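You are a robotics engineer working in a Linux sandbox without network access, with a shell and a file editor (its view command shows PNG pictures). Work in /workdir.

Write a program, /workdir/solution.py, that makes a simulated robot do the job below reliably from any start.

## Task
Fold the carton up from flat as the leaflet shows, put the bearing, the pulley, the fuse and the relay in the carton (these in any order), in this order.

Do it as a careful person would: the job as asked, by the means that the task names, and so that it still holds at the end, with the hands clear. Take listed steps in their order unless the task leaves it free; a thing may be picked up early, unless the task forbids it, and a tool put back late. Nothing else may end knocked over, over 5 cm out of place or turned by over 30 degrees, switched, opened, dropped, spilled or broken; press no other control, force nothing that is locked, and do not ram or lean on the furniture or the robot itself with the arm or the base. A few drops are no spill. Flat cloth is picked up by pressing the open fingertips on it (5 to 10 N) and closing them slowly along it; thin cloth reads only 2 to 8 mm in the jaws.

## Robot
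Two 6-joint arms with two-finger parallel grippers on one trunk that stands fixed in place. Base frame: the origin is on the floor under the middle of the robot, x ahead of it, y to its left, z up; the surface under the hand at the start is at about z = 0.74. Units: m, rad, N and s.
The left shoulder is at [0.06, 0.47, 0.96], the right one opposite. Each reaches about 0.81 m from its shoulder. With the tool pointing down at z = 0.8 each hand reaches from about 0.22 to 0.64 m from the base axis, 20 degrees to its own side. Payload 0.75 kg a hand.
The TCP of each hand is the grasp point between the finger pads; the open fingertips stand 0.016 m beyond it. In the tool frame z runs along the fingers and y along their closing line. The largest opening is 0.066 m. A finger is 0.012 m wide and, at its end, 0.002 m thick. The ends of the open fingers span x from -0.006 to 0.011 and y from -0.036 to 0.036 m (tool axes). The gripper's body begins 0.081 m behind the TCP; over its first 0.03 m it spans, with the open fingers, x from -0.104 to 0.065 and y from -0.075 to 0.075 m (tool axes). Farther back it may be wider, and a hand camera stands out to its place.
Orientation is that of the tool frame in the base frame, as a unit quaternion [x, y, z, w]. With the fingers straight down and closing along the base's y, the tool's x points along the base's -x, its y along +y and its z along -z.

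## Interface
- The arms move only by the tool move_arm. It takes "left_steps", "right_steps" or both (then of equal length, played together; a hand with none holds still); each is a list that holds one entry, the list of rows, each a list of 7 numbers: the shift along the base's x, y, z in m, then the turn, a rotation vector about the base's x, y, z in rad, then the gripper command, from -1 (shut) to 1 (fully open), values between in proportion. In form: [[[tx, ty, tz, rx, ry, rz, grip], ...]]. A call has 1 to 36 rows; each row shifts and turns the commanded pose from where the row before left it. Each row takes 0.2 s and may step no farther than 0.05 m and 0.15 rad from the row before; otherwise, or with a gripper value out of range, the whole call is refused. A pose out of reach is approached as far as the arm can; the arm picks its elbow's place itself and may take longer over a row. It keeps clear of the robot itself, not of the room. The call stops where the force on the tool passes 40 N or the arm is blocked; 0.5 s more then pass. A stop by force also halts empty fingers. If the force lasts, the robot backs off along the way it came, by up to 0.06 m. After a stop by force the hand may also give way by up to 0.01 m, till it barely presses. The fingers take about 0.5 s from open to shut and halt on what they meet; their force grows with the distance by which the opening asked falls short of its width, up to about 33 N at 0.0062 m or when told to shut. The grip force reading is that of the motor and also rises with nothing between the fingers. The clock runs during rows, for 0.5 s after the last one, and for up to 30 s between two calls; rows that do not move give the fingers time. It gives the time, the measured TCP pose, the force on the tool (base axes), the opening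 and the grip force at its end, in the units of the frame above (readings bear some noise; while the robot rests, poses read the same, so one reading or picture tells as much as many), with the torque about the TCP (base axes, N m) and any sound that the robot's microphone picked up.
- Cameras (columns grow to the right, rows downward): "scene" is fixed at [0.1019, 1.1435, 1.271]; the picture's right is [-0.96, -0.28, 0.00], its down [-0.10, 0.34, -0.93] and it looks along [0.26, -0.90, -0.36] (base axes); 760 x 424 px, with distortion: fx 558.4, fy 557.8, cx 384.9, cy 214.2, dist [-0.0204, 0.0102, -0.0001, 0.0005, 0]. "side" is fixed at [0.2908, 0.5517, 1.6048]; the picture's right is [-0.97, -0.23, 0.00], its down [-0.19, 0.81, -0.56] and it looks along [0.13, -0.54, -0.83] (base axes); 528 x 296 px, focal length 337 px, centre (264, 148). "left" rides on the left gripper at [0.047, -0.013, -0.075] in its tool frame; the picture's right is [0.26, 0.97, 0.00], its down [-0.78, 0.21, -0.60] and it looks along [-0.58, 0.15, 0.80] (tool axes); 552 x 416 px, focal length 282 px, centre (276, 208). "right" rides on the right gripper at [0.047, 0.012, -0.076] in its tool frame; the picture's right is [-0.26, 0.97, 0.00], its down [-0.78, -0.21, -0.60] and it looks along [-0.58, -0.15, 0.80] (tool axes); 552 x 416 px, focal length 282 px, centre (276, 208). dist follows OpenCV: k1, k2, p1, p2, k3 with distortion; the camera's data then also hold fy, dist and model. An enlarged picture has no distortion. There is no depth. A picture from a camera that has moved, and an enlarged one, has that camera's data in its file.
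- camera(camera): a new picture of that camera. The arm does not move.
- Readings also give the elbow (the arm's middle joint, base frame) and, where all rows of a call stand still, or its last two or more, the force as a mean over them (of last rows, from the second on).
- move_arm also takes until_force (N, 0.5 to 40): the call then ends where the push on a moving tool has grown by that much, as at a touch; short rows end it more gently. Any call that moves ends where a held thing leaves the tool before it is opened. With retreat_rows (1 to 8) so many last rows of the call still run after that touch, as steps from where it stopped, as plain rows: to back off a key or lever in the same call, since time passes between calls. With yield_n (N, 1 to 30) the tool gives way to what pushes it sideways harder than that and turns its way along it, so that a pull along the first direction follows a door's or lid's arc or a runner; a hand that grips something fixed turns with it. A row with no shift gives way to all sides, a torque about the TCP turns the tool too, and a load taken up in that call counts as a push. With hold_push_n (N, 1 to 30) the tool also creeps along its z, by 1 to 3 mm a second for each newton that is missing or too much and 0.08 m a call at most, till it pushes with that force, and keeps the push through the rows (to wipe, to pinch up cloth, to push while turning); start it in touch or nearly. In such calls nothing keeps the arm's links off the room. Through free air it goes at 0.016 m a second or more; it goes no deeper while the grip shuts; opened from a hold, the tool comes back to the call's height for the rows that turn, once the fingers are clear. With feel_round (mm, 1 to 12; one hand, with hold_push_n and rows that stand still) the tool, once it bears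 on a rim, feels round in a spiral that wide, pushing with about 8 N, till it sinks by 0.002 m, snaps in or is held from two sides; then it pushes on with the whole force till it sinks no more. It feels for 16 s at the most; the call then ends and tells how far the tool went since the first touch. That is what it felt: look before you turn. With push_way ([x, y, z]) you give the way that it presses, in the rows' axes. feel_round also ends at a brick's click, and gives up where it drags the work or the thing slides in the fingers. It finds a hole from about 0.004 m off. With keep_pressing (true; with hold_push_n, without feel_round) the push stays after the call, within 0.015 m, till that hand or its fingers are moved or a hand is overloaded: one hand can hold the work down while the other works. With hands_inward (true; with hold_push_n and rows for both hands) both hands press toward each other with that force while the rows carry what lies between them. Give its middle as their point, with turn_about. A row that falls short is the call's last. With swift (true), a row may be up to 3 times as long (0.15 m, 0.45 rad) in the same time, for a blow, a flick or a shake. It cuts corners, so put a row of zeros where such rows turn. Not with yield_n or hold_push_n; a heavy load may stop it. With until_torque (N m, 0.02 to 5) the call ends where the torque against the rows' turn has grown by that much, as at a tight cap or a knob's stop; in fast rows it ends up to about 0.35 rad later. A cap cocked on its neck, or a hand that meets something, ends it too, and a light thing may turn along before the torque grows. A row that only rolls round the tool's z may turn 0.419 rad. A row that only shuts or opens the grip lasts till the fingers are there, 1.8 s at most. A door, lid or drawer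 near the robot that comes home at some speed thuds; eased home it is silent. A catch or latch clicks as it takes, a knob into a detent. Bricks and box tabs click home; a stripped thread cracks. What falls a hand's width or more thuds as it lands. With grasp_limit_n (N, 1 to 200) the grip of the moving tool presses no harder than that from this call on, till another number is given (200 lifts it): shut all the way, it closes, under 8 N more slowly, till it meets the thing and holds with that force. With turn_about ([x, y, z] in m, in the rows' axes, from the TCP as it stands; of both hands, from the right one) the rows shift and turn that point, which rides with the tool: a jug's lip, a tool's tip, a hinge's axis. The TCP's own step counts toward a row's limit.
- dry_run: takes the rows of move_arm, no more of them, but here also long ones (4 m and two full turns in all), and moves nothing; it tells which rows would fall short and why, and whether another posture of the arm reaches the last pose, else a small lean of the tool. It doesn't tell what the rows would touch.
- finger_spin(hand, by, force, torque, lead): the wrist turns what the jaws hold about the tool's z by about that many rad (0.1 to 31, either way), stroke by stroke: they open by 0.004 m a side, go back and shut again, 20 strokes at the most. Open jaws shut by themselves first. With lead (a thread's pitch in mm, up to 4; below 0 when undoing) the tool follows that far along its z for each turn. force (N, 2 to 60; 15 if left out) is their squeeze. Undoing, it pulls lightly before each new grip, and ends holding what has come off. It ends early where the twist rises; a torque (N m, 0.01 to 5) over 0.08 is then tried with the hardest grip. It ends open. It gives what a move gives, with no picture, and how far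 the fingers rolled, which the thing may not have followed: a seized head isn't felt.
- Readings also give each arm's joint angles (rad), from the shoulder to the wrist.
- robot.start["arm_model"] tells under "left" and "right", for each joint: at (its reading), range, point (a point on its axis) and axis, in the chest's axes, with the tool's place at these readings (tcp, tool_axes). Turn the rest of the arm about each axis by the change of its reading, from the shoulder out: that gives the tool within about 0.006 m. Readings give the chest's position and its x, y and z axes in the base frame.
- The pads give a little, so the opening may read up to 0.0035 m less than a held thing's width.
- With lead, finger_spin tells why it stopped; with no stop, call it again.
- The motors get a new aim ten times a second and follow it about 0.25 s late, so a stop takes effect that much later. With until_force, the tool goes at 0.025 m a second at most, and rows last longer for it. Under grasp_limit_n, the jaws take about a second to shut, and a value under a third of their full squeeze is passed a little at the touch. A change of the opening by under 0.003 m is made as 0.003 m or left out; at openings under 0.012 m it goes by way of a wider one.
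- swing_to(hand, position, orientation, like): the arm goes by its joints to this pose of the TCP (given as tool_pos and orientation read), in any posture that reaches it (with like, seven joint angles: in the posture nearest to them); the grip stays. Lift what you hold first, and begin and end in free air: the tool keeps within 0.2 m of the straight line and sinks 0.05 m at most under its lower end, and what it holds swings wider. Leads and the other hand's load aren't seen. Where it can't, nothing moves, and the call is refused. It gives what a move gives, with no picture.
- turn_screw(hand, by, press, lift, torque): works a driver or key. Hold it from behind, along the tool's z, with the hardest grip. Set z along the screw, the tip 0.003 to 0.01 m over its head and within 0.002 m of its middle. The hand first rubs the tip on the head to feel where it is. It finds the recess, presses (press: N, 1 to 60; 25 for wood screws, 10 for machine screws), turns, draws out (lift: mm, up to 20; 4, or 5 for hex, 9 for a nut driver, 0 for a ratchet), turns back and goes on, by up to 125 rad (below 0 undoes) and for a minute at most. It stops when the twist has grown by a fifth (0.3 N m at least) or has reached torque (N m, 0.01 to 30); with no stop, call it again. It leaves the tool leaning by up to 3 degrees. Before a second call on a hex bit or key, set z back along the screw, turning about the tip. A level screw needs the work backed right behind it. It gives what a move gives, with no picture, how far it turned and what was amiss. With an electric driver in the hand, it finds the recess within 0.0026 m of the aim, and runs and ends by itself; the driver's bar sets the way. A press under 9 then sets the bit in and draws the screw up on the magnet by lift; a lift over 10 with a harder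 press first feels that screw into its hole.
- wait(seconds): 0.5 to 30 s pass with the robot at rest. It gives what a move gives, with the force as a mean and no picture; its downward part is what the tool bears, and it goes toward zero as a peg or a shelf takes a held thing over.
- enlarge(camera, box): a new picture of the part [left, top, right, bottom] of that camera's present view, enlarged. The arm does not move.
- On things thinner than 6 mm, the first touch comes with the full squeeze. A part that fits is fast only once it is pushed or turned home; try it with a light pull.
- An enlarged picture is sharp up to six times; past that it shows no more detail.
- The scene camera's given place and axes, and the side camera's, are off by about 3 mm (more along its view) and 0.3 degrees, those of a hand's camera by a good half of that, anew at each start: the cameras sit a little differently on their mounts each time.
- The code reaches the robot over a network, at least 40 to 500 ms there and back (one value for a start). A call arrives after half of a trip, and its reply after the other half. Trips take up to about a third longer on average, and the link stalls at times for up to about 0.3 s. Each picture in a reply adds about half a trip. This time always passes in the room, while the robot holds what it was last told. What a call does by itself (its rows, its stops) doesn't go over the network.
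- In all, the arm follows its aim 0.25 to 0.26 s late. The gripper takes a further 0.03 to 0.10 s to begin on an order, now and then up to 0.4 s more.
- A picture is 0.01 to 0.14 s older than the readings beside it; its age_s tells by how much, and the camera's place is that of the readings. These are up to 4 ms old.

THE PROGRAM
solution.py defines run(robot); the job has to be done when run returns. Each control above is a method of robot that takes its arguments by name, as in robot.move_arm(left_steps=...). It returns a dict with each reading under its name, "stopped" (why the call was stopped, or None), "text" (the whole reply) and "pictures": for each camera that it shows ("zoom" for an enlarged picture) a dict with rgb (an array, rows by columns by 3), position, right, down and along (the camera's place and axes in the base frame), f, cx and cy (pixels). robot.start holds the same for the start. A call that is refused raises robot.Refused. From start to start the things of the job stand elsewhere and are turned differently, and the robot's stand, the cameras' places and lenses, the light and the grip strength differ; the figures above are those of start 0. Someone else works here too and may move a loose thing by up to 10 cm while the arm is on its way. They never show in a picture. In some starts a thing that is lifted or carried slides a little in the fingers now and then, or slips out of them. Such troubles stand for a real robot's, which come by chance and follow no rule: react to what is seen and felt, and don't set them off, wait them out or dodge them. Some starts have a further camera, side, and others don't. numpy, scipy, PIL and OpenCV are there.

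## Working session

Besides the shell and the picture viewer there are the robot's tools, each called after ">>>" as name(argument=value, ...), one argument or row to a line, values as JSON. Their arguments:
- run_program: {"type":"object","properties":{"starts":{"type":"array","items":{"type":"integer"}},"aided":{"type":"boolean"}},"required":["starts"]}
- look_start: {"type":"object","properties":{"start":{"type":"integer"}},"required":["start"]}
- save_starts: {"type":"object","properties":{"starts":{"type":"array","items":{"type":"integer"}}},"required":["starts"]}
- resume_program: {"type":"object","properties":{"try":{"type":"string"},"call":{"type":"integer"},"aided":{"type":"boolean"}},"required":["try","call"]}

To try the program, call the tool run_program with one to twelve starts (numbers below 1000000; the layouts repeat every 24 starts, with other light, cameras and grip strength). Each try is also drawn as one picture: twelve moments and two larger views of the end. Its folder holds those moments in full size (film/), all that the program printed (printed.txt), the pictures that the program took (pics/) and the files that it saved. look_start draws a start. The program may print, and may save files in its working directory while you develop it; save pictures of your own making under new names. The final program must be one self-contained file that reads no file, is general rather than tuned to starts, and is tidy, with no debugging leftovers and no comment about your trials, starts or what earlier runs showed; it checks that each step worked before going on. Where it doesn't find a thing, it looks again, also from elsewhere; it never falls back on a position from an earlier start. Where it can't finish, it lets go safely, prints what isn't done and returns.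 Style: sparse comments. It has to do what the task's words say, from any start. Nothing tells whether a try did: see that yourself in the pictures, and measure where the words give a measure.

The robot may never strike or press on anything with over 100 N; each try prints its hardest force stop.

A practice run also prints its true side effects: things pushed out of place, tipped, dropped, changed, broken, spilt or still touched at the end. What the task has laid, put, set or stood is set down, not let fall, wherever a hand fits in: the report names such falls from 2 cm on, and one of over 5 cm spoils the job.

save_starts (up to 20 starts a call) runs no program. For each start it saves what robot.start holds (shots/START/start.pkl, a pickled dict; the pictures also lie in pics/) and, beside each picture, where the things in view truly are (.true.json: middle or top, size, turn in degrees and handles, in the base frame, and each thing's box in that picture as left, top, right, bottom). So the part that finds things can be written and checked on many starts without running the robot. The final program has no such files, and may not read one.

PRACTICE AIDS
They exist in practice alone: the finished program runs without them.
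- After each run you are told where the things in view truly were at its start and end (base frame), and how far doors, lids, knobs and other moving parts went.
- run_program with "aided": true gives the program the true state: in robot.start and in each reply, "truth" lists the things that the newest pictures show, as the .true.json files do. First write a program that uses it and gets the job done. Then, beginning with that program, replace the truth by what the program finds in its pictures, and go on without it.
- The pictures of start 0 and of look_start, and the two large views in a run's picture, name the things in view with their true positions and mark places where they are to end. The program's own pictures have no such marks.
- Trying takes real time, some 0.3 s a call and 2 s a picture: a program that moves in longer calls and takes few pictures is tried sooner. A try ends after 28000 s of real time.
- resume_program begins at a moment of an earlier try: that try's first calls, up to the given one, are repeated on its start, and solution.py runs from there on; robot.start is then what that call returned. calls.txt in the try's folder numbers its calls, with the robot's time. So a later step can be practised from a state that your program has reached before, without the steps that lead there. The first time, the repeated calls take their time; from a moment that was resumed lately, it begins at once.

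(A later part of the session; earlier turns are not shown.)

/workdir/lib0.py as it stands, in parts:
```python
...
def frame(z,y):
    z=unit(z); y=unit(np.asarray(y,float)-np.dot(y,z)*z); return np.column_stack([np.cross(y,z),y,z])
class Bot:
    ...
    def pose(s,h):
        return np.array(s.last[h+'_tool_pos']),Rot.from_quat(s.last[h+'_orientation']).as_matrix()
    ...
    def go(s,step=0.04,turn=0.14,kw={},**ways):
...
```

```bash
cd /workdir; cat runs/004_start4/log.txt | cut -c1-200; cat > mont.py <<'E'
import cv2,glob,numpy as np,sys
def mont(fs,out,cols=4,w=480):
    ims=[]
    for f in fs:
        im=cv2.imread(f) if isinstance(f,str) else f
        h=int(w*0.75) if any(k in str(fs) for k in('left','right')) and isinstance(f,str) else int(w*im.shape[0]/im.shape[1])
        s=min(w/im.shape[1],h/im.shape[0]); im=cv2.resize(im,(int(im.shape[1]*s),int(im.shape[0]*s)),interpolation=cv2.INTER_AREA)
        if isinstance(f,str): cv2.putText(im,f.split('/')[-1][:-4],(4,14),0,0.5,(0,255,0),1)
        ims.append(im)
    H=max(i.shape[0] for i in ims)
    ims=[cv2.copyMakeBorder(i,0,H-i.shape[0],0,w-i.shape[1],0) for i in ims]
    while len(ims)%cols: ims.append(ims[0]*0)
    cv2.imwrite(out,np.vstack([np.hstack(ims[i:i+cols]) for i in range(0,len(ims),cols)]))
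if __name__=='__main__':
    cols,w=int(sys.argv[1]),int(sys.argv[2])
    mont([f for f in sys.argv[3:] if '/000_' not in f],'v/a.png',cols,w)
E
python3 mont.py 4 400 runs/004_start4/pics/*.png
```

```text
right cmd [0.4207, -0.2648, 0.99] d [-0.0006, -0.001, 0.0054] rot [0.6, -0.1, -0.1] F [0.8, 1.1, 4.0] op 0.0659
left cmd [0.4085, 0.0849, 0.99] d [-0.0013, 0.0009, 0.0002] rot [-0.1, -0.1, -0.1] F [-10.7, 10.5, -4.1] op 0.0659
taken
left cmd [0.4585, 0.0867, 0.89] d [-0.0023, 0.0031, 0.0023] rot [-0.0, 0.1, 0.2] F [-2.4, 3.5, 1.8] op 0.0659
left cmd [0.4585, 0.0867, 0.82] d [-0.0007, 0.0014, 0.0046] rot [-0.3, -0.2, 0.1] F [0.6, -1.3, 2.3] op 0.0659
left cmd [0.4085, 0.0849, 0.84] d [-0.0037, 0.0028, -0.009] rot [0.7, 2.1, -0.2] F [8.3, -8.3, -5.0] op 0.0659
left cmd [0.4085, 0.0849, 0.79] d [-0.003, 0.0008, 0.0063] rot [-0.4, 1.1, -0.5] F [2.2, -1.3, 3.4] op 0.0659
left cmd [0.4103, 0.035, 0.84] d [-0.0048, 0.0045, -0.0032] rot [0.2, 0.3, 0.4] F [-4.1, 2.9, -0.4] op 0.0659
left cmd [0.3079, 0.1014, 0.84] d [-0.0034, 0.0028, -0.0037] rot [0.8, 2.0, -0.1] F [4.8, -9.4, -4.0] op 0.0659
left cmd [0.3079, 0.1014, 0.84] d [-0.0027, 0.0032, -0.0035] rot [0.8, 1.7, -0.1] F [4.3, -7.7, -4.4] op 0.0
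left cmd [0.4033, 0.2348, 0.99] d [-0.0024, 0.0016, -0.0069] rot [0.7, 0.8, -0.5] F [1.4, -1.4, -4.8] op 0.0655
right cmd [0.4155, -0.1149, 0.99] d [-0.0023, -0.0009, 0.0002] rot [0.2, 0.1, 0.1] F [-8.2, -8.0, -3.5] op 0.0659
right cmd [0.4655, -0.1132, 0.89] d [-0.0052, -0.0025, -0.0004] rot [-0.1, 0.3, -0.3] F [-9.1, -8.9, -0.7] op 0.0659
right cmd [0.4655, -0.1132, 0.82] d [-0.0025, -0.0015, 0.0037] rot [0.5, -0.2, -0.3] F [1.6, 0.6, 3.1] op 0.0659
right cmd [0.4155, -0.1149, 0.84] d [-0.0039, -0.0015, -0.0089] rot [-0.6, 2.2, 0.5] F [7.1, 5.4, -4.6] op 0.0659
right cmd [0.4155, -0.1149, 0.79] d [-0.0031, -0.0009, 0.0047] rot [0.2, 1.4, 0.7] F [2.4, 0.4, 3.6] op 0.0659
right cmd [0.4137, -0.065, 0.84] d [-0.0052, -0.005, -0.0137] rot [-0.7, 1.4, -0.6] F [0.4, 0.0, -5.6] op 0.0659
right cmd [0.3162, -0.1384, 0.84] d [-0.0012, -0.0019, -0.0035] rot [-0.8, 1.9, -0.2] F [4.2, 8.2, -3.6] op 0.0659
right cmd [0.3162, -0.1384, 0.84] d [-0.0016, -0.0018, -0.0037] rot [-0.7, 1.7, 0.2] F [2.8, 8.8, -3.4] op 0.0
```

View /workdir/v/a.png

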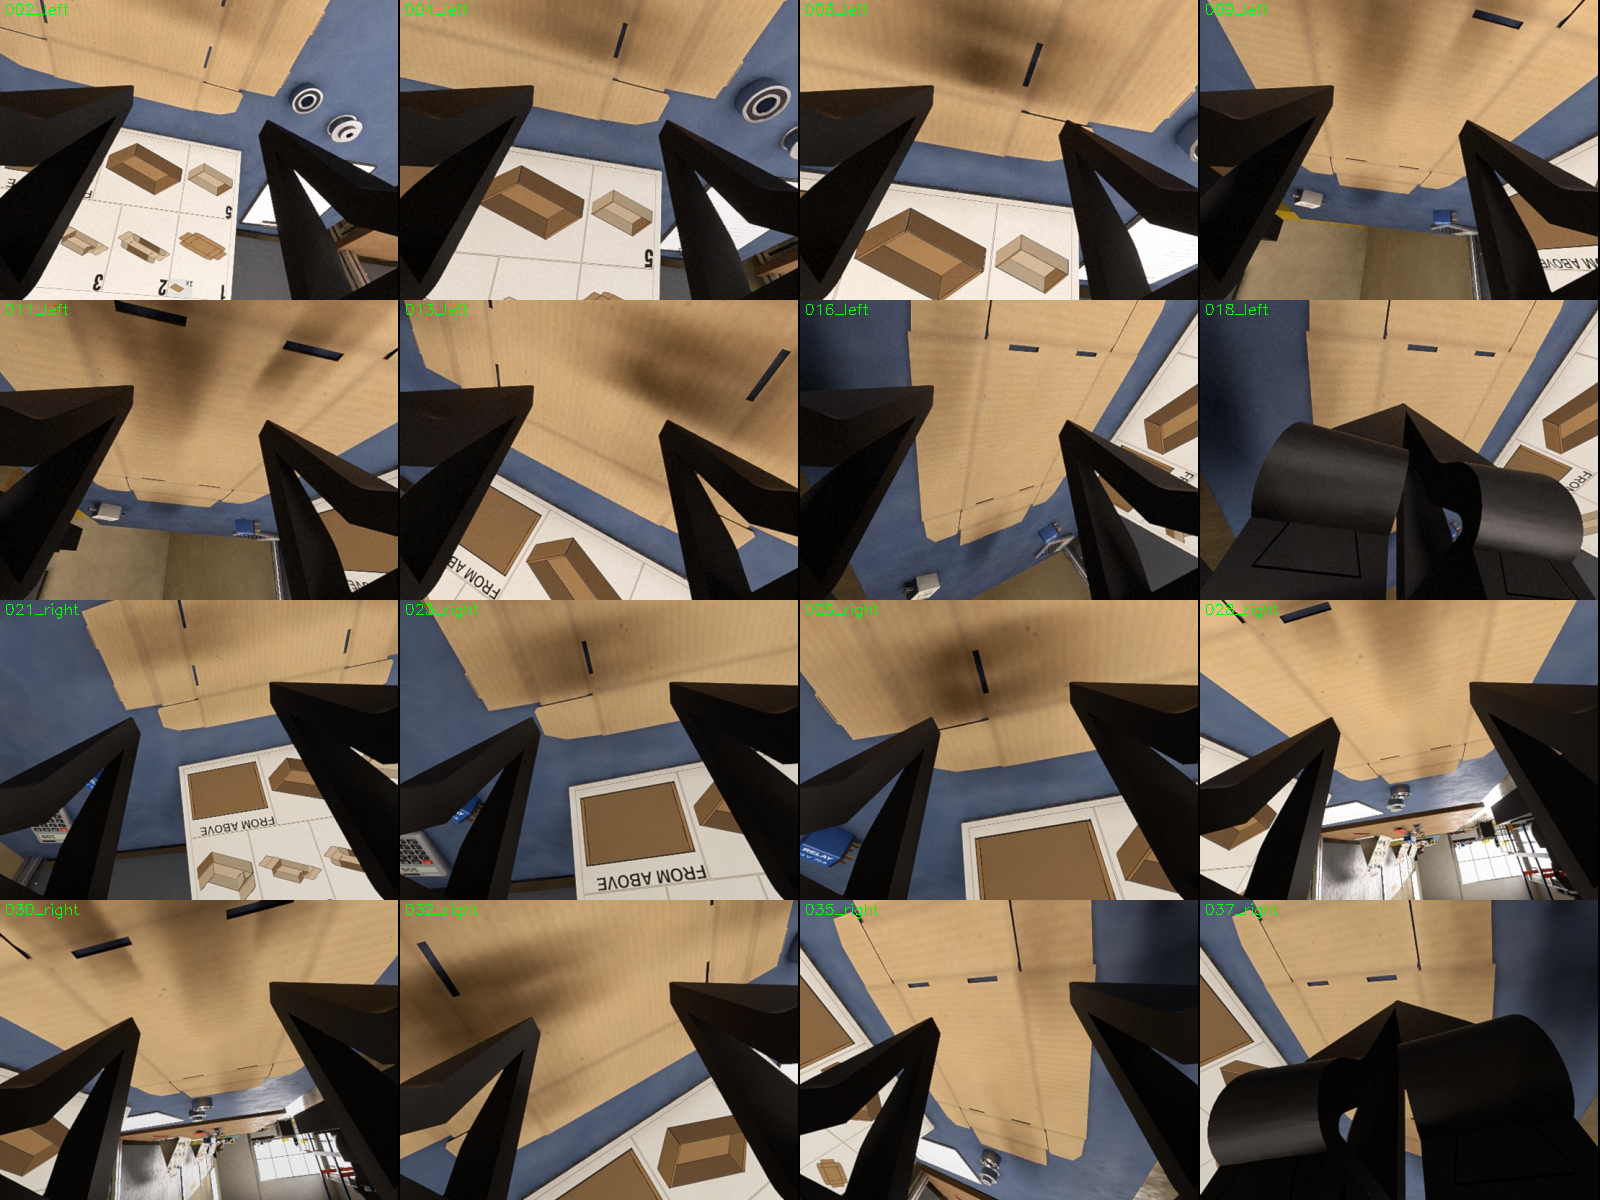

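```bash
cd /workdir; cat > rect.py <<'E'
import cv2,json,numpy as np
def proj(c,P):
    d=P-np.array(c['position']); x=d@np.array(c['right']); y=d@np.array(c['down']); z=d@np.array(c['along'])
    x=x/z;y=y/z
    if 'dist' in c:
        k1,k2,p1,p2,k3=c['dist']; r=x*x+y*y; g=1+k1*r+k2*r*r+k3*r**3
        x,y=x*g+2*p1*x*y+p2*(r+2*x*x),y*g+p1*(r+2*y*y)+2*p2*x*y
    return np.stack([c['cx']+c['f']*x,c['cy']+c.get('fy',c['f'])*y],-1)
if __name__=='__main__':
    c=json.load(open('runs/003_start3/pics/005_zoom.json')); im=cv2.imread('runs/003_start3/pics/005_zoom.png')
    a=np.radians(-57); u=np.array([np.cos(a),np.sin(a),0]); v=np.cross([0,0,1],u); o=np.array([0.465,-0.056,0.743])
    s=3000
    U,V=np.meshgrid(np.arange(-0.26,0.26,1/s),-np.arange(-0.155,0.155,1/s))
    p=proj(c,o+U[...,None]*u+V[...,None]*v).astype(np.float32)
    r=cv2.remap(im,p[...,0]-.5,p[...,1]-.5,cv2.INTER_CUBIC)
    for x in np.arange(-0.24,0.25,0.02):
        X=int(round((x+0.26)*s)); cv2.line(r,(X,0),(X,10),(0,255,0)); cv2.putText(r,f'{x*1000:.0f}',(X-12,24),0,0.4,(0,255,0))
        for y in np.arange(-0.14,0.15,0.02): cv2.circle(r,(X,int(round((0.155-y)*s))),1,(0,255,0))
    cv2.imwrite('v/a.png',r)
E
python3 rect.py
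```

```text
(no output)
```

View /workdir/v/a.png

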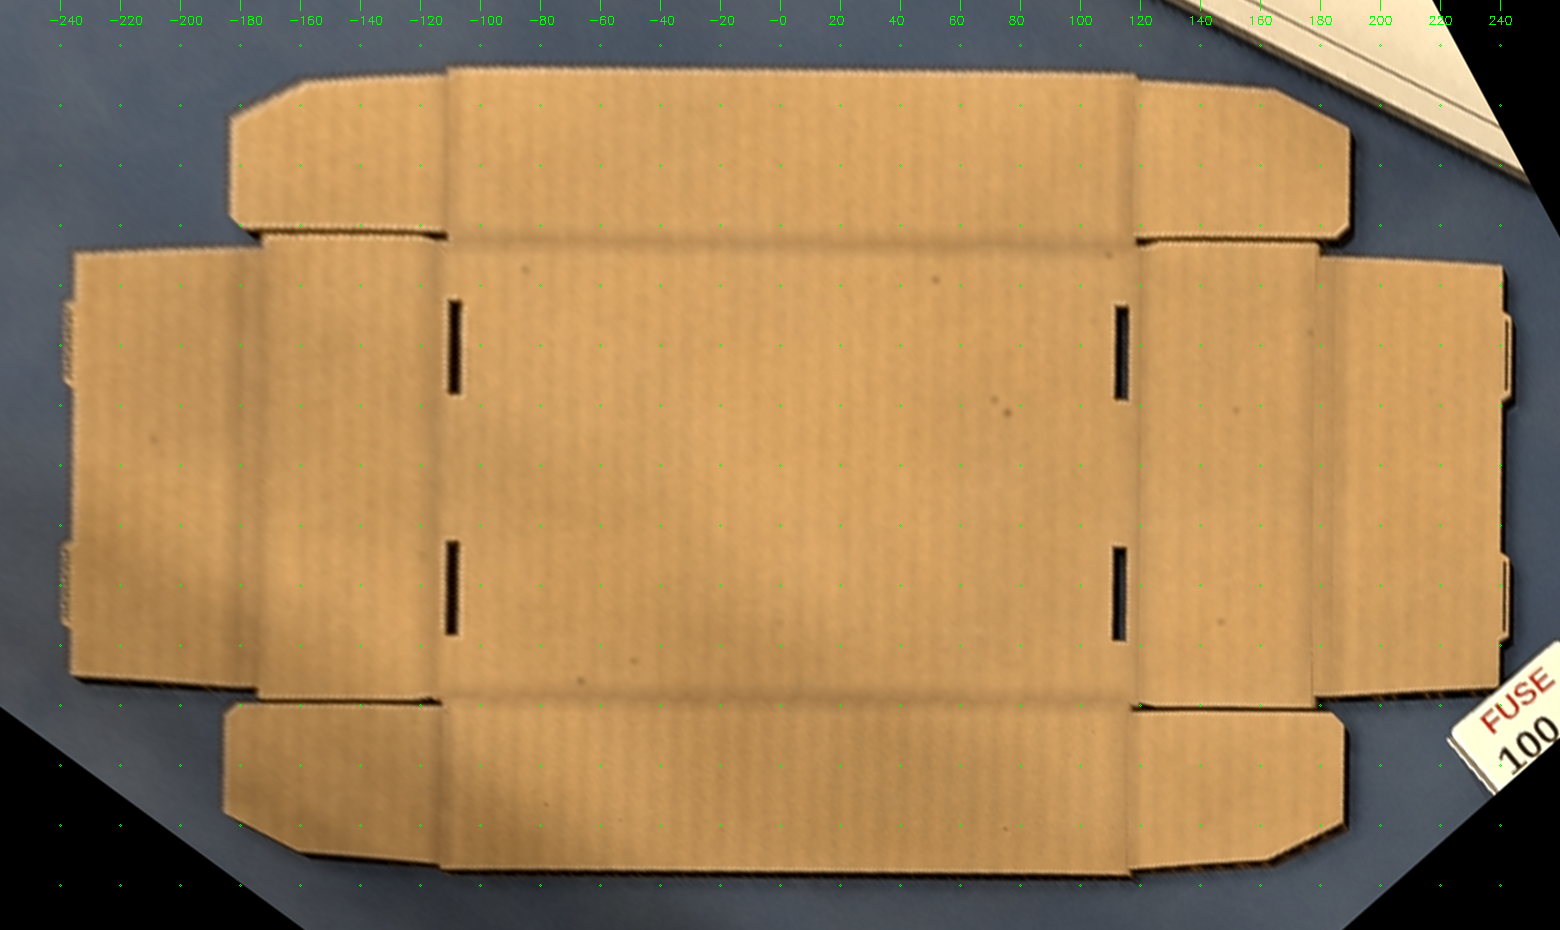

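```bash
cd /workdir; cat > fit0.py <<'E'
import cv2,json,pickle,numpy as np,sys
from scipy.spatial.transform import Rotation as Rot
from scipy.optimize import least_squares
from scipy.ndimage import map_coordinates as mc
from rect import proj
Q=np.array([(0,133.8),(114.7,133.8),(114.7,131.8),(162,129),(186.5,116.5),(186.5,83),(182,78.5),(176,78.5),(176,73),(238,70.3),(238,54),(241,53),(241,27),(238,26),(238,0)])/1000
half=np.vstack([Q,Q[::-1][1:]*[1,-1]]); OUT=np.vstack([half,half[::-1][1:-1]*[-1,1]])
SL=[np.array([(109.1,24.5),(113.3,24.5),(113.3,55.7),(109.1,55.7)])/1000*[a,b] for a in(1,-1) for b in(1,-1)]
def samples(d=0.004):
    P=[];N=[]
    for k,poly in enumerate([OUT]+SL):
        A=np.sum(poly[:,0]*np.roll(poly[:,1],-1)-poly[:,1]*np.roll(poly[:,0],-1))
        for a,b in zip(poly,np.roll(poly,-1,0)):
            L=np.linalg.norm(b-a)
            if L<0.004: continue
            t=(b-a)/L; n=np.array([t[1],-t[0]])*np.sign(A)*(1 if k==0 else -1)
            m=max(1,int(L/d))
            for s in (np.arange(m)+.5)/m: P.append(a+s*(b-a)); N.append(n)
    return np.array(P),np.array(N)
SP,SN=samples()
def fitcam(c,o,u,v,iters=(40,30,20,12,8,5,3,3)):
    im=c['rgb'].astype(np.float32); g=cv2.GaussianBlur(im,(0,0),0.7)
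    card=np.clip(g[...,0]-g[...,2]-5,0,60)/60
    dark=cv2.dilate(cv2.morphologyEx(((g.max(2)<70)&(g[...,2]<g[...,0]+6)).astype(np.uint8),cv2.MORPH_OPEN,np.ones((9,9))),np.ones((9,9)))>0
    W=o+SP[:,:1]*u+SP[:,1:]*v; Wn=SN[:,:1]*u+SN[:,1:]*v
    R0=np.column_stack([c['right'],c['down'],c['along']]); p0=np.array(c['position'])
    def cam(x):
        R=Rot.from_rotvec(x[3:]).as_matrix()@R0
        return dict(c,position=p0+x[:3],right=R[:,0],down=R[:,1],along=R[:,2])
    x=np.zeros(6)
    for rng in iters:
        cc=cam(x); p=proj(cc,W); q=proj(cc,W+1e-3*np.cross([0,0,1],Wn))-p; n=np.stack([q[:,1],-q[:,0]],1); n/=np.linalg.norm(n,axis=1,keepdims=True)
        n*=np.sign(np.sum(n*(proj(cc,W+1e-3*Wn)-p),1))[:,None]
        s=np.arange(-rng,rng+.01,0.25); S=p[:,None]+s[None,:,None]*n[:,None]-0.5
        f=lambda I,d: mc(I,[S[...,1]+d*n[:,1:],S[...,0]+d*n[:,:1]],order=1,cval=np.nan)
        R_=g[...,0]
        G=np.nan_to_num((f(R_,-1)-f(R_,1))/100*f(card,-2.5)*(1-f(dark.astype(np.float32),0)))
        k=G.argmax(1); w=G.max(1); ok=(w>0.2)&(k>0)&(k<len(s)-1)&((W-cc['position'])@cc['along']>0.03)
        tgt=p+s[k][:,None]*n
        r=least_squares(lambda x:np.r_[np.sum((proj(cam(x),W[ok])-tgt[ok])*n[ok],1),x[:3]/0.02,x[3:]/0.1],x,loss='cauchy',f_scale=max(0.5,rng/5)); x=r.x
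    return x,cam(x),ok.sum(),np.median(np.abs(r.fun))
if __name__=='__main__':
    recs=pickle.load(open('runs/004_start4/recs.pkl','rb'))
    a=np.radians(-88); u=np.array([np.cos(a),np.sin(a),0]); v=np.cross([0,0,1],u); o=np.array([0.412,-0.015,0.743])
    ims=[]
    for h,r,l in recs:
        c=r['pictures'][h]; x,cc,n,e=fitcam(c,o,u,v)
        tcp=np.array(l[h+'_tool_pos']); Rt=Rot.from_quat(l[h+'_orientation']).as_matrix()
        t2=cc['position']+Rot.from_rotvec(x[3:]).apply(tcp-c['position'])
        print(h,n,round(e,2),'dtcp',((t2-tcp)*1000).round(1),'rot',np.degrees(x[3:]).round(1),'q',np.round(l[h+'_joint angles'],2))
        im=c['rgb'][...,::-1].copy()
        for p in proj(cc,o+SP[:,:1]*u+SP[:,1:]*v):
            if abs(p).max()<2000: cv2.circle(im,tuple(int(t) for t in p),1,(0,0,255))
        ims.append(im)
    from mont import mont; mont(ims,'v/a.png',4,400)
E
python3 fit0.py
```

```text
left 162 0.24 dtcp [ -1.  -10.8  -1.8] rot [ 1.2 -5.8  0.6] q [0.84 0.6  0.   0.92 0.   1.62 0.87]
left 113 0.22 dtcp [ -2.5 -10.8  -0.4] rot [ 1.4 -5.9 -0.6] q [0.76 0.77 0.   0.94 0.   1.43 0.8 ]
left 78 0.25 dtcp [ -2.3 -11.6  -2.1] rot [ 1.7 -5.8 -1.1] q [0.76 0.84 0.   1.03 0.   1.26 0.8 ]
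left 194 0.24 dtcp [-7.1 -9.2 -4.1] rot [ 2.1 -4.2 -1.7] q [ 0.7   0.56  0.    1.61  0.53  0.75 -1.18]
left 177 0.25 dtcp [-8.6 -9.1 -4.1] rot [ 2.1 -4.  -2. ] q [ 0.7   0.63  0.    1.64  0.61  0.65 -1.29]
left 136 0.23 dtcp [-8.1 -9.8 -3.5] rot [ 1.5 -4.6 -1.5] q [0.78 0.63 0.   1.47 0.46 0.75 0.53]
left 266 0.24 dtcp [ -9.1 -22.8   4.2] rot [-2.  -3.5 -4.3] q [ 1.16  0.41  0.    1.86 -0.57  0.8   0.01]
left 60 0.18 dtcp [  28.7    4.2 -125. ] rot [  3.1 -31.8   3.4] q [ 1.16  0.41  0.    1.86 -0.58  0.8   0.02]
right 177 0.24 dtcp [ 1.4 -2.6 -1.8] rot [1.2 0.7 2.8] q [0.78 0.52 0.   1.06 0.   1.56 0.75]
right 105 0.23 dtcp [-0.3 -1.4 -1. ] rot [1.1 0.2 2.6] q [0.72 0.71 0.   1.05 0.   1.38 0.69]
right 73 0.23 dtcp [ 0.1 -0.6 -1.5] rot [0.8 0.1 2.5] q [0.72 0.79 0.   1.14 0.   1.21 0.69]
right 192 0.25 dtcp [1.7 3.7 1.2] rot [ 1.1 -1.3  1.9] q [ 0.63  0.55  0.    1.65  0.56  0.8  -1.34]
right 168 0.25 dtcp [1.6 3.9 1.6] rot [ 1.  -1.4  1.8] q [ 0.63  0.61  0.    1.68  0.64  0.7  -1.45]
right 124 0.06 dtcp [ 1.5 -0.3  0. ] rot [ 1.1 -1.1  2. ] q [0.72 0.62 0.   1.53 0.52 0.78 0.36]
right 286 0.25 dtcp [0.2 3.7 0.2] rot [-0.3  0.8  2. ] q [ 1.09  0.33  0.    2.   -0.61  0.7  -0.06]
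right 121 0.23 dtcp [0.3 3.5 0. ] rot [-0.3  0.7  2. ] q [ 1.09  0.33  0.    2.   -0.62  0.69 -0.06]
```

View /workdir/v/a.png

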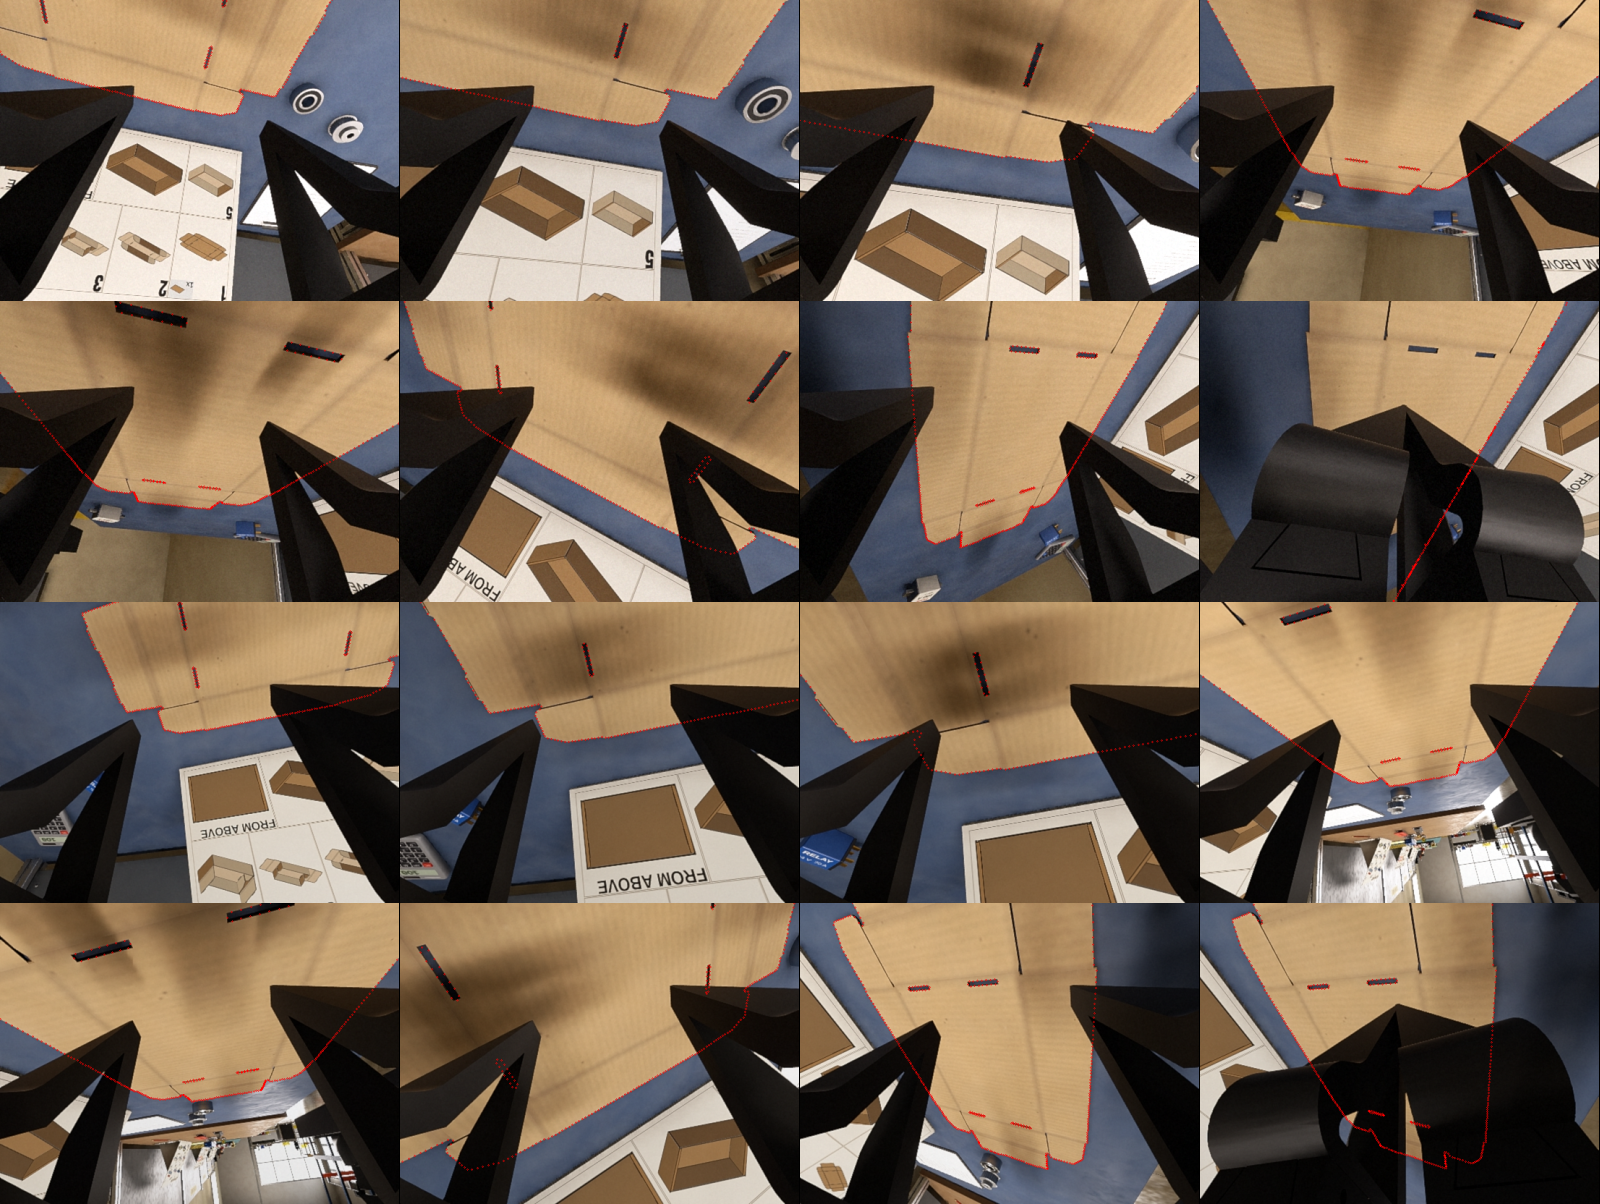

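```bash
cd /workdir; cat > kin0.py <<'E'
import numpy as np,pickle
from scipy.spatial.transform import Rotation as Rot
class Arm:
    def __init__(s,start,h):
        m=start['arm_model'][h]; k=[0,1,3,4,5,6]
        C=np.array(start['chest axes']).T; o=np.array(start['chest position'])
        s.at=np.array(m['at'])[k]; s.pt=np.array(m['point'])[k]@C.T+o; s.ax=np.array(m['axis'])[k]@C.T; s.ax/=np.linalg.norm(s.ax,axis=1)[:,None]
        s.tcp=C@m['tcp']+o; s.R=Rot.from_matrix(C@np.array(m['tool_axes']).T).as_matrix(); s.lim=np.array(m['range'])[k]
    def fk(s,q):
        R=np.eye(3); t=np.zeros(3); A=[];P=[]
        E=Rot.from_rotvec(s.ax*(q-s.at)[:,None]).as_matrix()
        for i in range(6):
            A.append(R@s.ax[i]); P.append(R@s.pt[i]+t)
            t=t+R@(s.pt[i]-E[i]@s.pt[i]); R=R@E[i]
        p=R@s.tcp+t; A=np.array(A); P=np.array(P)
        return p,R@s.R,np.vstack([np.cross(A,p-P).T,A.T]),P
    def ik(s,p,R,q=None):
        q=(s.at if q is None else q).copy()
        for i in range(80):
            a,B,J,_=s.fk(q); e=np.r_[p-a,Rot.from_matrix(R@B.T).as_rotvec()]
            W=np.array([1,1,1,.2,.2,.2]); J=J*W[:,None]; e=e*W
            if np.linalg.norm(e)<1e-4: break
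            d=np.linalg.solve(J.T@J+1e-4*np.eye(6),J.T@e); q=np.clip(q+d/max(1,abs(d).max()/0.3),s.lim[:,0],s.lim[:,1])
        return q,np.linalg.norm(e)
E
cat > t1.py <<'E'
from fit0 import *; from kin0 import *
recs=pickle.load(open('runs/004_start4/recs.pkl','rb')); st=pickle.load(open('shots/4/start.pkl','rb'))
a=np.radians(-88); u=np.array([np.cos(a),np.sin(a),0]); v=np.cross([0,0,1],u); o=np.array([0.412,-0.015,0.743])
np.set_printoptions(suppress=True,linewidth=150)
for H in('left','right'):
    arm=Arm(st,H); A=[];B=[]
    for h,r,l in recs:
        if h!=H or l[h+'_opening']<0.01: continue
        c=r['pictures'][h]; x,cc,n,e=fitcam(c,o,u,v)
        tcp=np.array(l[h+'_tool_pos']); Rt=Rot.from_quat(l[h+'_orientation']).as_matrix()
        t2=cc['position']+Rot.from_rotvec(x[3:]).apply(tcp-c['position'])
        q=np.array(l[h+'_joint angles'])[[0,1,3,4,5,6]]; p,R,J,_=arm.fk(q)
        print('fk err',((p-tcp)*1000).round(1),np.degrees(Rot.from_matrix(R@Rt.T).as_rotvec()).round(2),'dq',np.degrees(np.linalg.solve(J,np.r_[t2-tcp,x[3:]])).round(2),'cam',(Rt.T@(c['position']-tcp)).round(4))
        Z=np.zeros((3,3))
        A.append(np.hstack([J,np.block([[Rt,Z],[Z,Rt]])])); B.append(np.r_[t2-tcp,x[3:]])
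    W=np.tile([1000]*3+[200]*3,len(A)); A=np.vstack(A)*W[:,None]; B=np.concatenate(B)*W
    for nm,pri in(('joints',[.05]*6+[.002]*3+[.004]*3),('j+tool',[.05]*6+[.02]*3+[.1]*3)):
        x=np.linalg.lstsq(np.vstack([A,np.diag(1/np.array(pri))]),np.r_[B,np.zeros(12)],rcond=None)[0]
        print(nm,np.degrees(x[:6]).round(2),(x[6:9]*1000).round(1),np.degrees(x[9:]).round(2)); print(((B-A@x).reshape(-1,6)*[1,1,1,.286,.286,.286]).round(1))
E
python3 t1.py
```

```text
fk err [-0.4 -0.4 -0.1] [-0.03  0.1   0.08] dq [ 2.86 -0.97  2.01 -5.12 -4.1   3.15] cam [ 0.0472 -0.0134 -0.0749]
fk err [-0.1  0.  -0.5] [-0.03 -0.02 -0.01] dq [ 2.84 -1.58  2.99 -5.14 -4.71  2.97] cam [ 0.0475 -0.0134 -0.0734]
fk err [ 0.2 -0.1  0.1] [-0.04 -0.05  0.12] dq [ 2.94 -0.86  2.07 -5.54 -4.27  3.48] cam [ 0.0472 -0.0134 -0.0743]
fk err [-0.  -0.1 -0.4] [ 0.07 -0.01 -0.11] dq [ 2.96 -0.43  0.94 -4.84 -3.8   2.72] cam [ 0.0466 -0.0127 -0.0743]
fk err [ 0.1  0.  -0.1] [ 0.05  0.01 -0.06] dq [ 2.97 -0.43  1.02 -4.59 -3.86  2.48] cam [ 0.0468 -0.0124 -0.0737]
fk err [ 0.1 -0.2 -0. ] [ 0.06 -0.02 -0.07] dq [ 2.88 -0.53  1.28 -4.82 -4.08  2.45] cam [ 0.0471 -0.0131 -0.0743]
fk err [-0.6  0.  -0.7] [-0.02  0.06 -0.03] dq [ 3.23  0.26 -0.29 -4.74 -2.29  3.22] cam [ 0.0465 -0.0127 -0.0745]
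joints [ 3.02 -0.57  1.05 -5.09 -3.48  3.14] [-0.9  1.6  0.9] [-0.02 -0.1  -0.02]
[[-0.4  0.3 -0.5 -0.1  0.   0.2]
 [-1.4  1.6  0.5 -0.2 -0.1 -0. ]
 [-0.5  1.2 -1.4  0.2 -0.2  0.3]
 [-0.1  0.4  0.2 -0.2 -0.3 -0.1]
 [-0.4  0.4 -0.  -0.2 -0.3 -0.1]
 [ 0.8 -0.6  0.6 -0.3 -0.3 -0.2]
 [-1.3 -2.3 -0.3  0.6  0.1  0.6]]
j+tool [ 3.03 -0.59  1.08 -5.07 -3.48  0.7 ] [-1.   1.8  1. ] [-0.04 -0.13 -2.46]
[[-0.3  0.1 -0.4 -0.1  0.1  0.2]
 [-1.4  1.5  0.6 -0.2 -0.1 -0. ]
 [-0.5  1.1 -1.4  0.2 -0.2  0.3]
 [-0.1  0.6  0.2 -0.1 -0.3 -0.1]
 [-0.4  0.6 -0.1 -0.2 -0.3 -0.1]
 [ 0.8 -0.7  0.6 -0.3 -0.3 -0.2]
 [-1.3 -2.3 -0.3  0.6  0.1  0.6]]
fk err [ 0.2 -0.2 -0.1] [-0.03 -0.12 -0.07] dq [-0.87 -0.53  1.24  1.38 -1.09 -3.72] cam [ 0.0473  0.0132 -0.0758]
fk err [-0.1 -0.3  0.3] [ 0.01 -0.01  0.01] dq [-0.45 -0.68  1.43  0.98 -1.28 -3.27] cam [ 0.0474  0.0132 -0.0756]
fk err [-0.3 -0.6 -0.5] [-0.16  0.07 -0.02] dq [-0.32 -0.28  0.83  0.77 -0.99 -3.05] cam [ 0.0472  0.0134 -0.0753]
fk err [-0.3 -0.5 -0.5] [-0.07 -0.05  0.02] dq [ 0.03  0.16 -0.25  1.13 -0.5  -3.  ] cam [ 0.0463  0.013  -0.0755]
fk err [ 0.1 -0.3  0.4] [ 0.02 -0.12 -0.02] dq [ 0.1   0.08 -0.22  1.16 -0.47 -3.01] cam [ 0.0462  0.0127 -0.0751]
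fk err [-0.9 -0.4 -0.7] [-0.13 -0.02  0.11] dq [-0.41 -0.06  0.46  1.57 -0.62 -3.94] cam [ 0.0472  0.0135 -0.0758]
fk err [-0.6  0.5  0.4] [0.12 0.06 0.01] dq [-0.24  0.21 -0.7   1.56 -0.24 -3.51] cam [ 0.0465  0.0122 -0.0758]
joints [-0.02 -0.44  0.54  0.98 -0.48 -2.88] [-2.6 -3.   2. ] [-0.05 -0.06 -0.02]
[[ 1.3 -1.7 -0.8  0.2  0.3 -0. ]
 [-0.8 -0.7 -0.3  0.  -0.  -0.1]
 [-0.5  0.1 -0.9 -0.2 -0.1 -0.1]
 [-0.3 -0.6 -0.3  0.2 -0.2  0. ]
 [-0.8 -0.2  0.   0.2 -0.2  0.1]
 [-0.3  0.4  0.8  0.2  0.   0.2]
 [-0.2  1.7  1.   0.2  0.1 -0.2]]
j+tool [-0.01 -0.52  0.63  0.99 -0.51 -0.51] [-2.8 -3.2  2.4] [-0.05 -0.06 -2.38]
[[ 1.3 -1.4 -0.7  0.2  0.4 -0. ]
 [-0.8 -0.5 -0.2  0.  -0.  -0.1]
 [-0.6  0.3 -0.9 -0.2 -0.1 -0.1]
 [-0.2 -0.9 -0.3  0.1 -0.2  0. ]
 [-0.7 -0.5 -0.   0.2 -0.2  0.1]
 [-0.2  0.6  0.9  0.2  0.1  0.2]
 [-0.2  1.7  1.   0.2  0.  -0.2]]
```

```bash
cd /workdir; cat > e2.py <<'E'
def run(robot):
    b=Bot(robot); rng=np.random.default_rng(1); Z=np.array([0,0,1.]); out=[]
    K=[0,1,3,4,5,6]
    arms={h:Arm(robot.start,h) for h in b.cmd}
    for k in range(10):
        base={}
        for h,s in(('left',1),('right',-1)):
            base[h]=(np.array([rng.uniform(.33,.48),s*rng.uniform(.15,.3),rng.uniform(.84,.9)]),frame(-Z+[rng.uniform(-.2,.6),-s*rng.uniform(0,.7),0],[rng.uniform(-1,1),1,0]))
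        for j in range(9):
            sc=[0,0.02,0.02,0.01,0.01,0.005,0.005,0.002,0.0][j]
            w={}
            for h in base:
                p,R=base[h]; base[h]=(p+rng.normal(0,sc,3),Rot.from_rotvec(rng.normal(0,sc*3,3)).as_matrix()@R)
                w[h]=[(*base[h],-1)]
            b.go(step=0.04 if j==0 else 0.01,**w)
            out.append({h:(b.cmd[h],np.array(b.last[h+'_joint angles'])[K],b.last[h+'_ft_force'],b.last[h+'_wrist_torque'],b.pose(h)) for h in base})
    pickle.dump((robot.start['arm_model'],robot.start['chest axes'],robot.start['chest position'],out),open('fr.pkl','wb'))
E
cat lib0.py kin0.py e2.py > solution.py
```

```text
(no output)
```

>>> run_program(
  starts=[1,2],
)

```text
start 1: the program ran to its end; ended at 125 s after 90 calls; force stops 0; side effects: none; picture: runs/005_start1/film.png
truly, at the start (base frame, m): carton middle [0.515, -0.008, 0.741], turned -92.0 degrees; bearing middle [0.648, 0.268, 0.75], turned 8.0 degrees; carton inside top [0.519, -0.008, 0.743], turned -92.0 degrees; pulley middle [0.471, 0.318, 0.755], turned 171.0 degrees; fuse middle [0.408, -0.442, 0.754], turned -135.0 degrees; relay middle [0.593, -0.323, 0.756], turned 159.0 degrees; carton left front ear middle [0.416, 0.146, 0.741], turned to 0.0 degrees (shut 90.0, open 0.0); carton front wall middle [0.409, -0.003, 0.741], turned to 0.0 degrees (shut 90.0, open 0.0); carton right front ear middle [0.404, -0.153, 0.741], turned to 0.0 degrees (shut 90.0, open 0.0); carton left outer wall middle [0.521, 0.14, 0.741], turned to 0.0 degrees (shut 90.0, open 0.0); carton left wall top middle [0.522, 0.172, 0.741], turned to 0.0 degrees (shut 90.0, open 0.0); carton left inner wall middle [0.523, 0.204, 0.741], turned to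 0.0 degrees (shut 90.0, open 0.0); carton right outer wall middle [0.509, -0.155, 0.741], turned to 0.0 degrees (shut 90.0, open 0.0); carton right wall top middle [0.507, -0.187, 0.741], turned to 0.0 degrees (shut 90.0, open 0.0); carton right inner wall middle [0.506, -0.219, 0.741], turned to 0.0 degrees (shut 90.0, open 0.0); carton left back ear middle [0.625, 0.137, 0.741], turned to 0.0 degrees (shut 90.0, open 0.0)
truly, at the end (base frame, m): carton middle [0.515, -0.008, 0.741], turned -92.0 degrees; bearing middle [0.648, 0.268, 0.75], turned 8.0 degrees; carton inside top [0.519, -0.008, 0.743], turned -92.0 degrees; pulley middle [0.471, 0.318, 0.755], turned 171.0 degrees; fuse middle [0.408, -0.442, 0.754], turned -135.0 degrees; relay middle [0.593, -0.323, 0.756], turned 159.0 degrees; carton right front ear middle [0.404, -0.153, 0.741], turned to 0.0 degrees (shut 90.0, open 0.0); carton right inner wall middle [0.506, -0.219, 0.741], turned to 0.0 degrees (shut 90.0, open 0.0); carton right wall top middle [0.507, -0.187, 0.741], turned to 0.0 degrees (shut 90.0, open 0.0); carton right outer wall middle [0.509, -0.155, 0.741], turned to 0.0 degrees (shut 90.0, open 0.0); carton left inner wall middle [0.523, 0.204, 0.741], turned to 0.0 degrees (shut 90.0, open 0.0); carton left wall top middle [0.522, 0.172, 0.741], turned to 0.0 degrees (shut 90.0, open 0.0); carton left front ear middle [0.416, 0.146, 0.741], turned to 0.0 degrees (shut 90.0, open 0.0); carton left outer wall middle [0.521, 0.14, 0.741], turned to 0.0 degrees (shut 90.0, open 0.0); carton right back ear middle [0.613, -0.161, 0.741], turned to 0.0 degrees (shut 90.0, open 0.0); carton front wall middle [0.409, -0.003, 0.741], turned to 0.0 degrees (shut 90.0, open 0.0)
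truly, parts that move: carton left front ear turns from 90 (shut) to 0 (open) degrees: 0 at the start, 0 to 0 on the way, 0 at the end; carton front wall turns from 90 (shut) to 0 (open) degrees: 0 at the start, 0 to 0 on the way, 0 at the end; carton right front ear turns from 90 (shut) to 0 (open) degrees: 0 at the start, 0 to 0 on the way, 0 at the end; carton left outer wall turns from 90 (shut) to 0 (open) degrees: 0 at the start, 0 to 0 on the way, 0 at the end; carton left wall top turns from 90 (shut) to 0 (open) degrees: 0 at the start, 0 to 0 on the way, 0 at the end; carton left inner wall turns from 90 (shut) to 0 (open) degrees: 0 at the start, 0 to 0 on the way, 0 at the end; carton right outer wall turns from 90 (shut) to 0 (open) degrees: 0 at the start, 0 to 0 on the way, 0 at the end; carton right wall top turns from 90 (shut) to 0 (open) degrees: 0 at the start, 0 to 0 on the way, 0 at the end

start 2: the program ran to its end; ended at 144 s after 90 calls; force stops 0; side effects: none; picture: runs/005_start2/film.png
truly, at the start (base frame, m): carton middle [0.488, 0.025, 0.741], turned -107.0 degrees; bearing middle [0.484, 0.424, 0.75], turned -37.0 degrees; carton inside top [0.492, 0.024, 0.743], turned -107.0 degrees; pulley middle [0.416, 0.273, 0.755], turned 101.0 degrees; fuse middle [0.407, -0.311, 0.754], turned 73.0 degrees; relay middle [0.567, -0.322, 0.756], turned -113.0 degrees; carton right front ear middle [0.346, -0.089, 0.741], turned to 0.0 degrees (shut 90.0, open 0.0); carton right outer wall middle [0.446, -0.116, 0.741], turned to 0.0 degrees (shut 90.0, open 0.0); carton right wall top middle [0.437, -0.147, 0.741], turned to 0.0 degrees (shut 90.0, open 0.0); carton right inner wall middle [0.428, -0.178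, 0.741], turned to 0.0 degrees (shut 90.0, open 0.0); carton front wall middle [0.387, 0.055, 0.741], turned to 0.0 degrees (shut 90.0, open 0.0); carton left front ear middle [0.431, 0.198, 0.741], turned to 0.0 degrees (shut 90.0, open 0.0); carton right back ear middle [0.545, -0.148, 0.741], turned to 0.0 degrees (shut 90.0, open 0.0); carton left outer wall middle [0.53, 0.166, 0.741], turned to 0.0 degrees (shut 90.0, open 0.0); carton back wall middle [0.589, -0.005, 0.741], turned to 0.0 degrees (shut 90.0, open 0.0); carton left wall top middle [0.539, 0.197, 0.741], turned to 0.0 degrees (shut 90.0, open 0.0)
truly, at the end (base frame, m): carton middle [0.488, 0.025, 0.741], turned -107.0 degrees; bearing middle [0.484, 0.424, 0.75], turned -37.0 degrees; carton inside top [0.492, 0.024, 0.743], turned -107.0 degrees; pulley middle [0.416, 0.273, 0.755], turned 101.0 degrees; fuse middle [0.407, -0.311, 0.754], turned 73.0 degrees; relay middle [0.567, -0.322, 0.756], turned -113.0 degrees; carton right inner wall middle [0.428, -0.178, 0.741], turned to 0.0 degrees (shut 90.0, open 0.0); carton right wall top middle [0.437, -0.147, 0.741], turned to 0.0 degrees (shut 90.0, open 0.0); carton right outer wall middle [0.446, -0.116, 0.741], turned to 0.0 degrees (shut 90.0, open 0.0); carton left front ear middle [0.431, 0.198, 0.741], turned to 0.0 degrees (shut 90.0, open 0.0); carton right front ear middle [0.346, -0.089, 0.741], turned to 0.0 degrees (shut 90.0, open 0.0); carton left inner wall middle [0.548, 0.228, 0.741], turned to 0.0 degrees (shut 90.0, open 0.0); carton right back ear middle [0.545, -0.148, 0.741], turned to 0.0 degrees (shut 90.0, open 0.0); carton left wall top middle [0.539, 0.197, 0.741], turned to 0.0 degrees (shut 90.0, open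 0.0); carton left outer wall middle [0.53, 0.166, 0.741], turned to 0.0 degrees (shut 90.0, open 0.0); carton front wall middle [0.387, 0.055, 0.741], turned to 0.0 degrees (shut 90.0, open 0.0)
truly, parts that move: carton right front ear turns from 90 (shut) to 0 (open) degrees: 0 at the start, 0 to 0 on the way, 0 at the end; carton right outer wall turns from 90 (shut) to 0 (open) degrees: 0 at the start, 0 to 0 on the way, 0 at the end; carton right wall top turns from 90 (shut) to 0 (open) degrees: 0 at the start, 0 to 0 on the way, 0 at the end; carton right inner wall turns from 90 (shut) to 0 (open) degrees: 0 at the start, 0 to 0 on the way, 0 at the end; carton front wall turns from 90 (shut) to 0 (open) degrees: 0 at the start, 0 to 0 on the way, 0 at the end; carton left front ear turns from 90 (shut) to 0 (open) degrees: 0 at the start, 0 to 0 on the way, 0 at the end; carton right back ear turns from 90 (shut) to 0 (open) degrees: 0 at the start, 0 to 0 on the way, 0 at the end; carton left outer wall turns from 90 (shut) to 0 (open) degrees: 0 at the start, 0 to 0 on the way, 0 at the end
```

```bash
cd /workdir; grep -E "STOP|TXT" runs/005_start*/log.txt | cut -c1-250 | head -5; cat > t2.py <<'E'
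from kin0 import *; import cv2
np.set_printoptions(suppress=True,linewidth=170,precision=2)
img=np.full((4*220,6*260,3),255,np.uint8); row=0
for run in(1,2):
    m,ca,cp,out=pickle.load(open(f'runs/005_start{run}/fr.pkl','rb')); st={'arm_model':m,'chest axes':ca,'chest position':cp}
    for h in('left','right'):
        arm=Arm(st,h); QC=[];QR=[];T=[];E=[]
        for o in out:
            (p,R),q,F,Tq,(pr,Rr)=o[h]; qc,e=arm.ik(p,R,q); QC.append(qc);QR.append(q); E.append(e)
            T.append(arm.fk(q)[2].T@np.r_[F,Tq])
        QC,QR,T,E=map(np.array,(QC,QR,T,E)); D=QR-QC; ok=E<1e-3
        print(run,h,'kp',np.array([np.polyfit(D[ok,j],T[ok,j],1)[0] for j in range(6)]),'corr',np.array([np.corrcoef(D[ok,j],T[ok,j])[0,1] for j in range(6)]),ok.mean())
        dq=np.diff(QR,axis=0)
        for j in range(6):
            cv2.line(img,(j*260,row*220+110),(j*260+250,row*220+110),(200,200,200)); cv2.line(img,(j*260+130,row*220),(j*260+130,row*220+210),(200,200,200))
            for k in range(len(dq)):
                if ok[k+1]: cv2.circle(img,(int(j*260+130+np.clip(dq[k,j]*1500,-120,120)),int(row*220+110-np.clip(D[k+1,j]*3000,-105,105))),2,(0,0,255) if (k+1)%9==0 else (0,0,0),-1)
        print('   lag+',np.array([np.median(D[1:][dq[:,j]>0.004,j]) for j in range(6)])*1000,'lag-',np.array([np.median(D[1:][dq[:,j]<-0.004,j]) for j in range(6)])*1000)
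        row+=1
cv2.imwrite('v/a.png',img)
E
python3 t2.py
```

```text
1 left kp [ 15.33  28.61 203.18   1.49 -55.41  -0.12] corr [ 0.21  0.32  0.89  0.16 -0.46 -0.04] 1.0
   lag+ [ -5.71 -17.04   0.98   8.43  -4.49  -6.39] lag- [-1.84  6.93 17.62  9.99  5.92 -1.9 ]
1 right kp [  6.61  37.93 169.69  -0.43  -4.71  -0.4 ] corr [ 0.07  0.48  0.76 -0.04 -0.04 -0.17] 1.0
   lag+ [ -3.34 -16.08   3.73   4.16  -6.48  -7.51] lag- [ 2.25  5.57 21.49  9.97  0.06  2.17]
2 left kp [ 25.86  35.09 185.39   0.65 -49.78  -0.34] corr [ 0.29  0.45  0.84  0.08 -0.42 -0.13] 1.0
   lag+ [ -6.73 -17.49   4.57   9.71  -5.56 -13.08] lag- [-2.67  5.4  21.17 14.01  4.87 -6.61]
2 right kp [  8.91  37.34 166.39  -0.32  -9.62  -0.27] corr [ 0.13  0.48  0.77 -0.04 -0.1  -0.13] 1.0
   lag+ [ -3.72 -21.82   7.05  -2.93  -5.6  -10.99] lag- [ 1.05 -1.   26.09  9.64  0.64  3.73]
```

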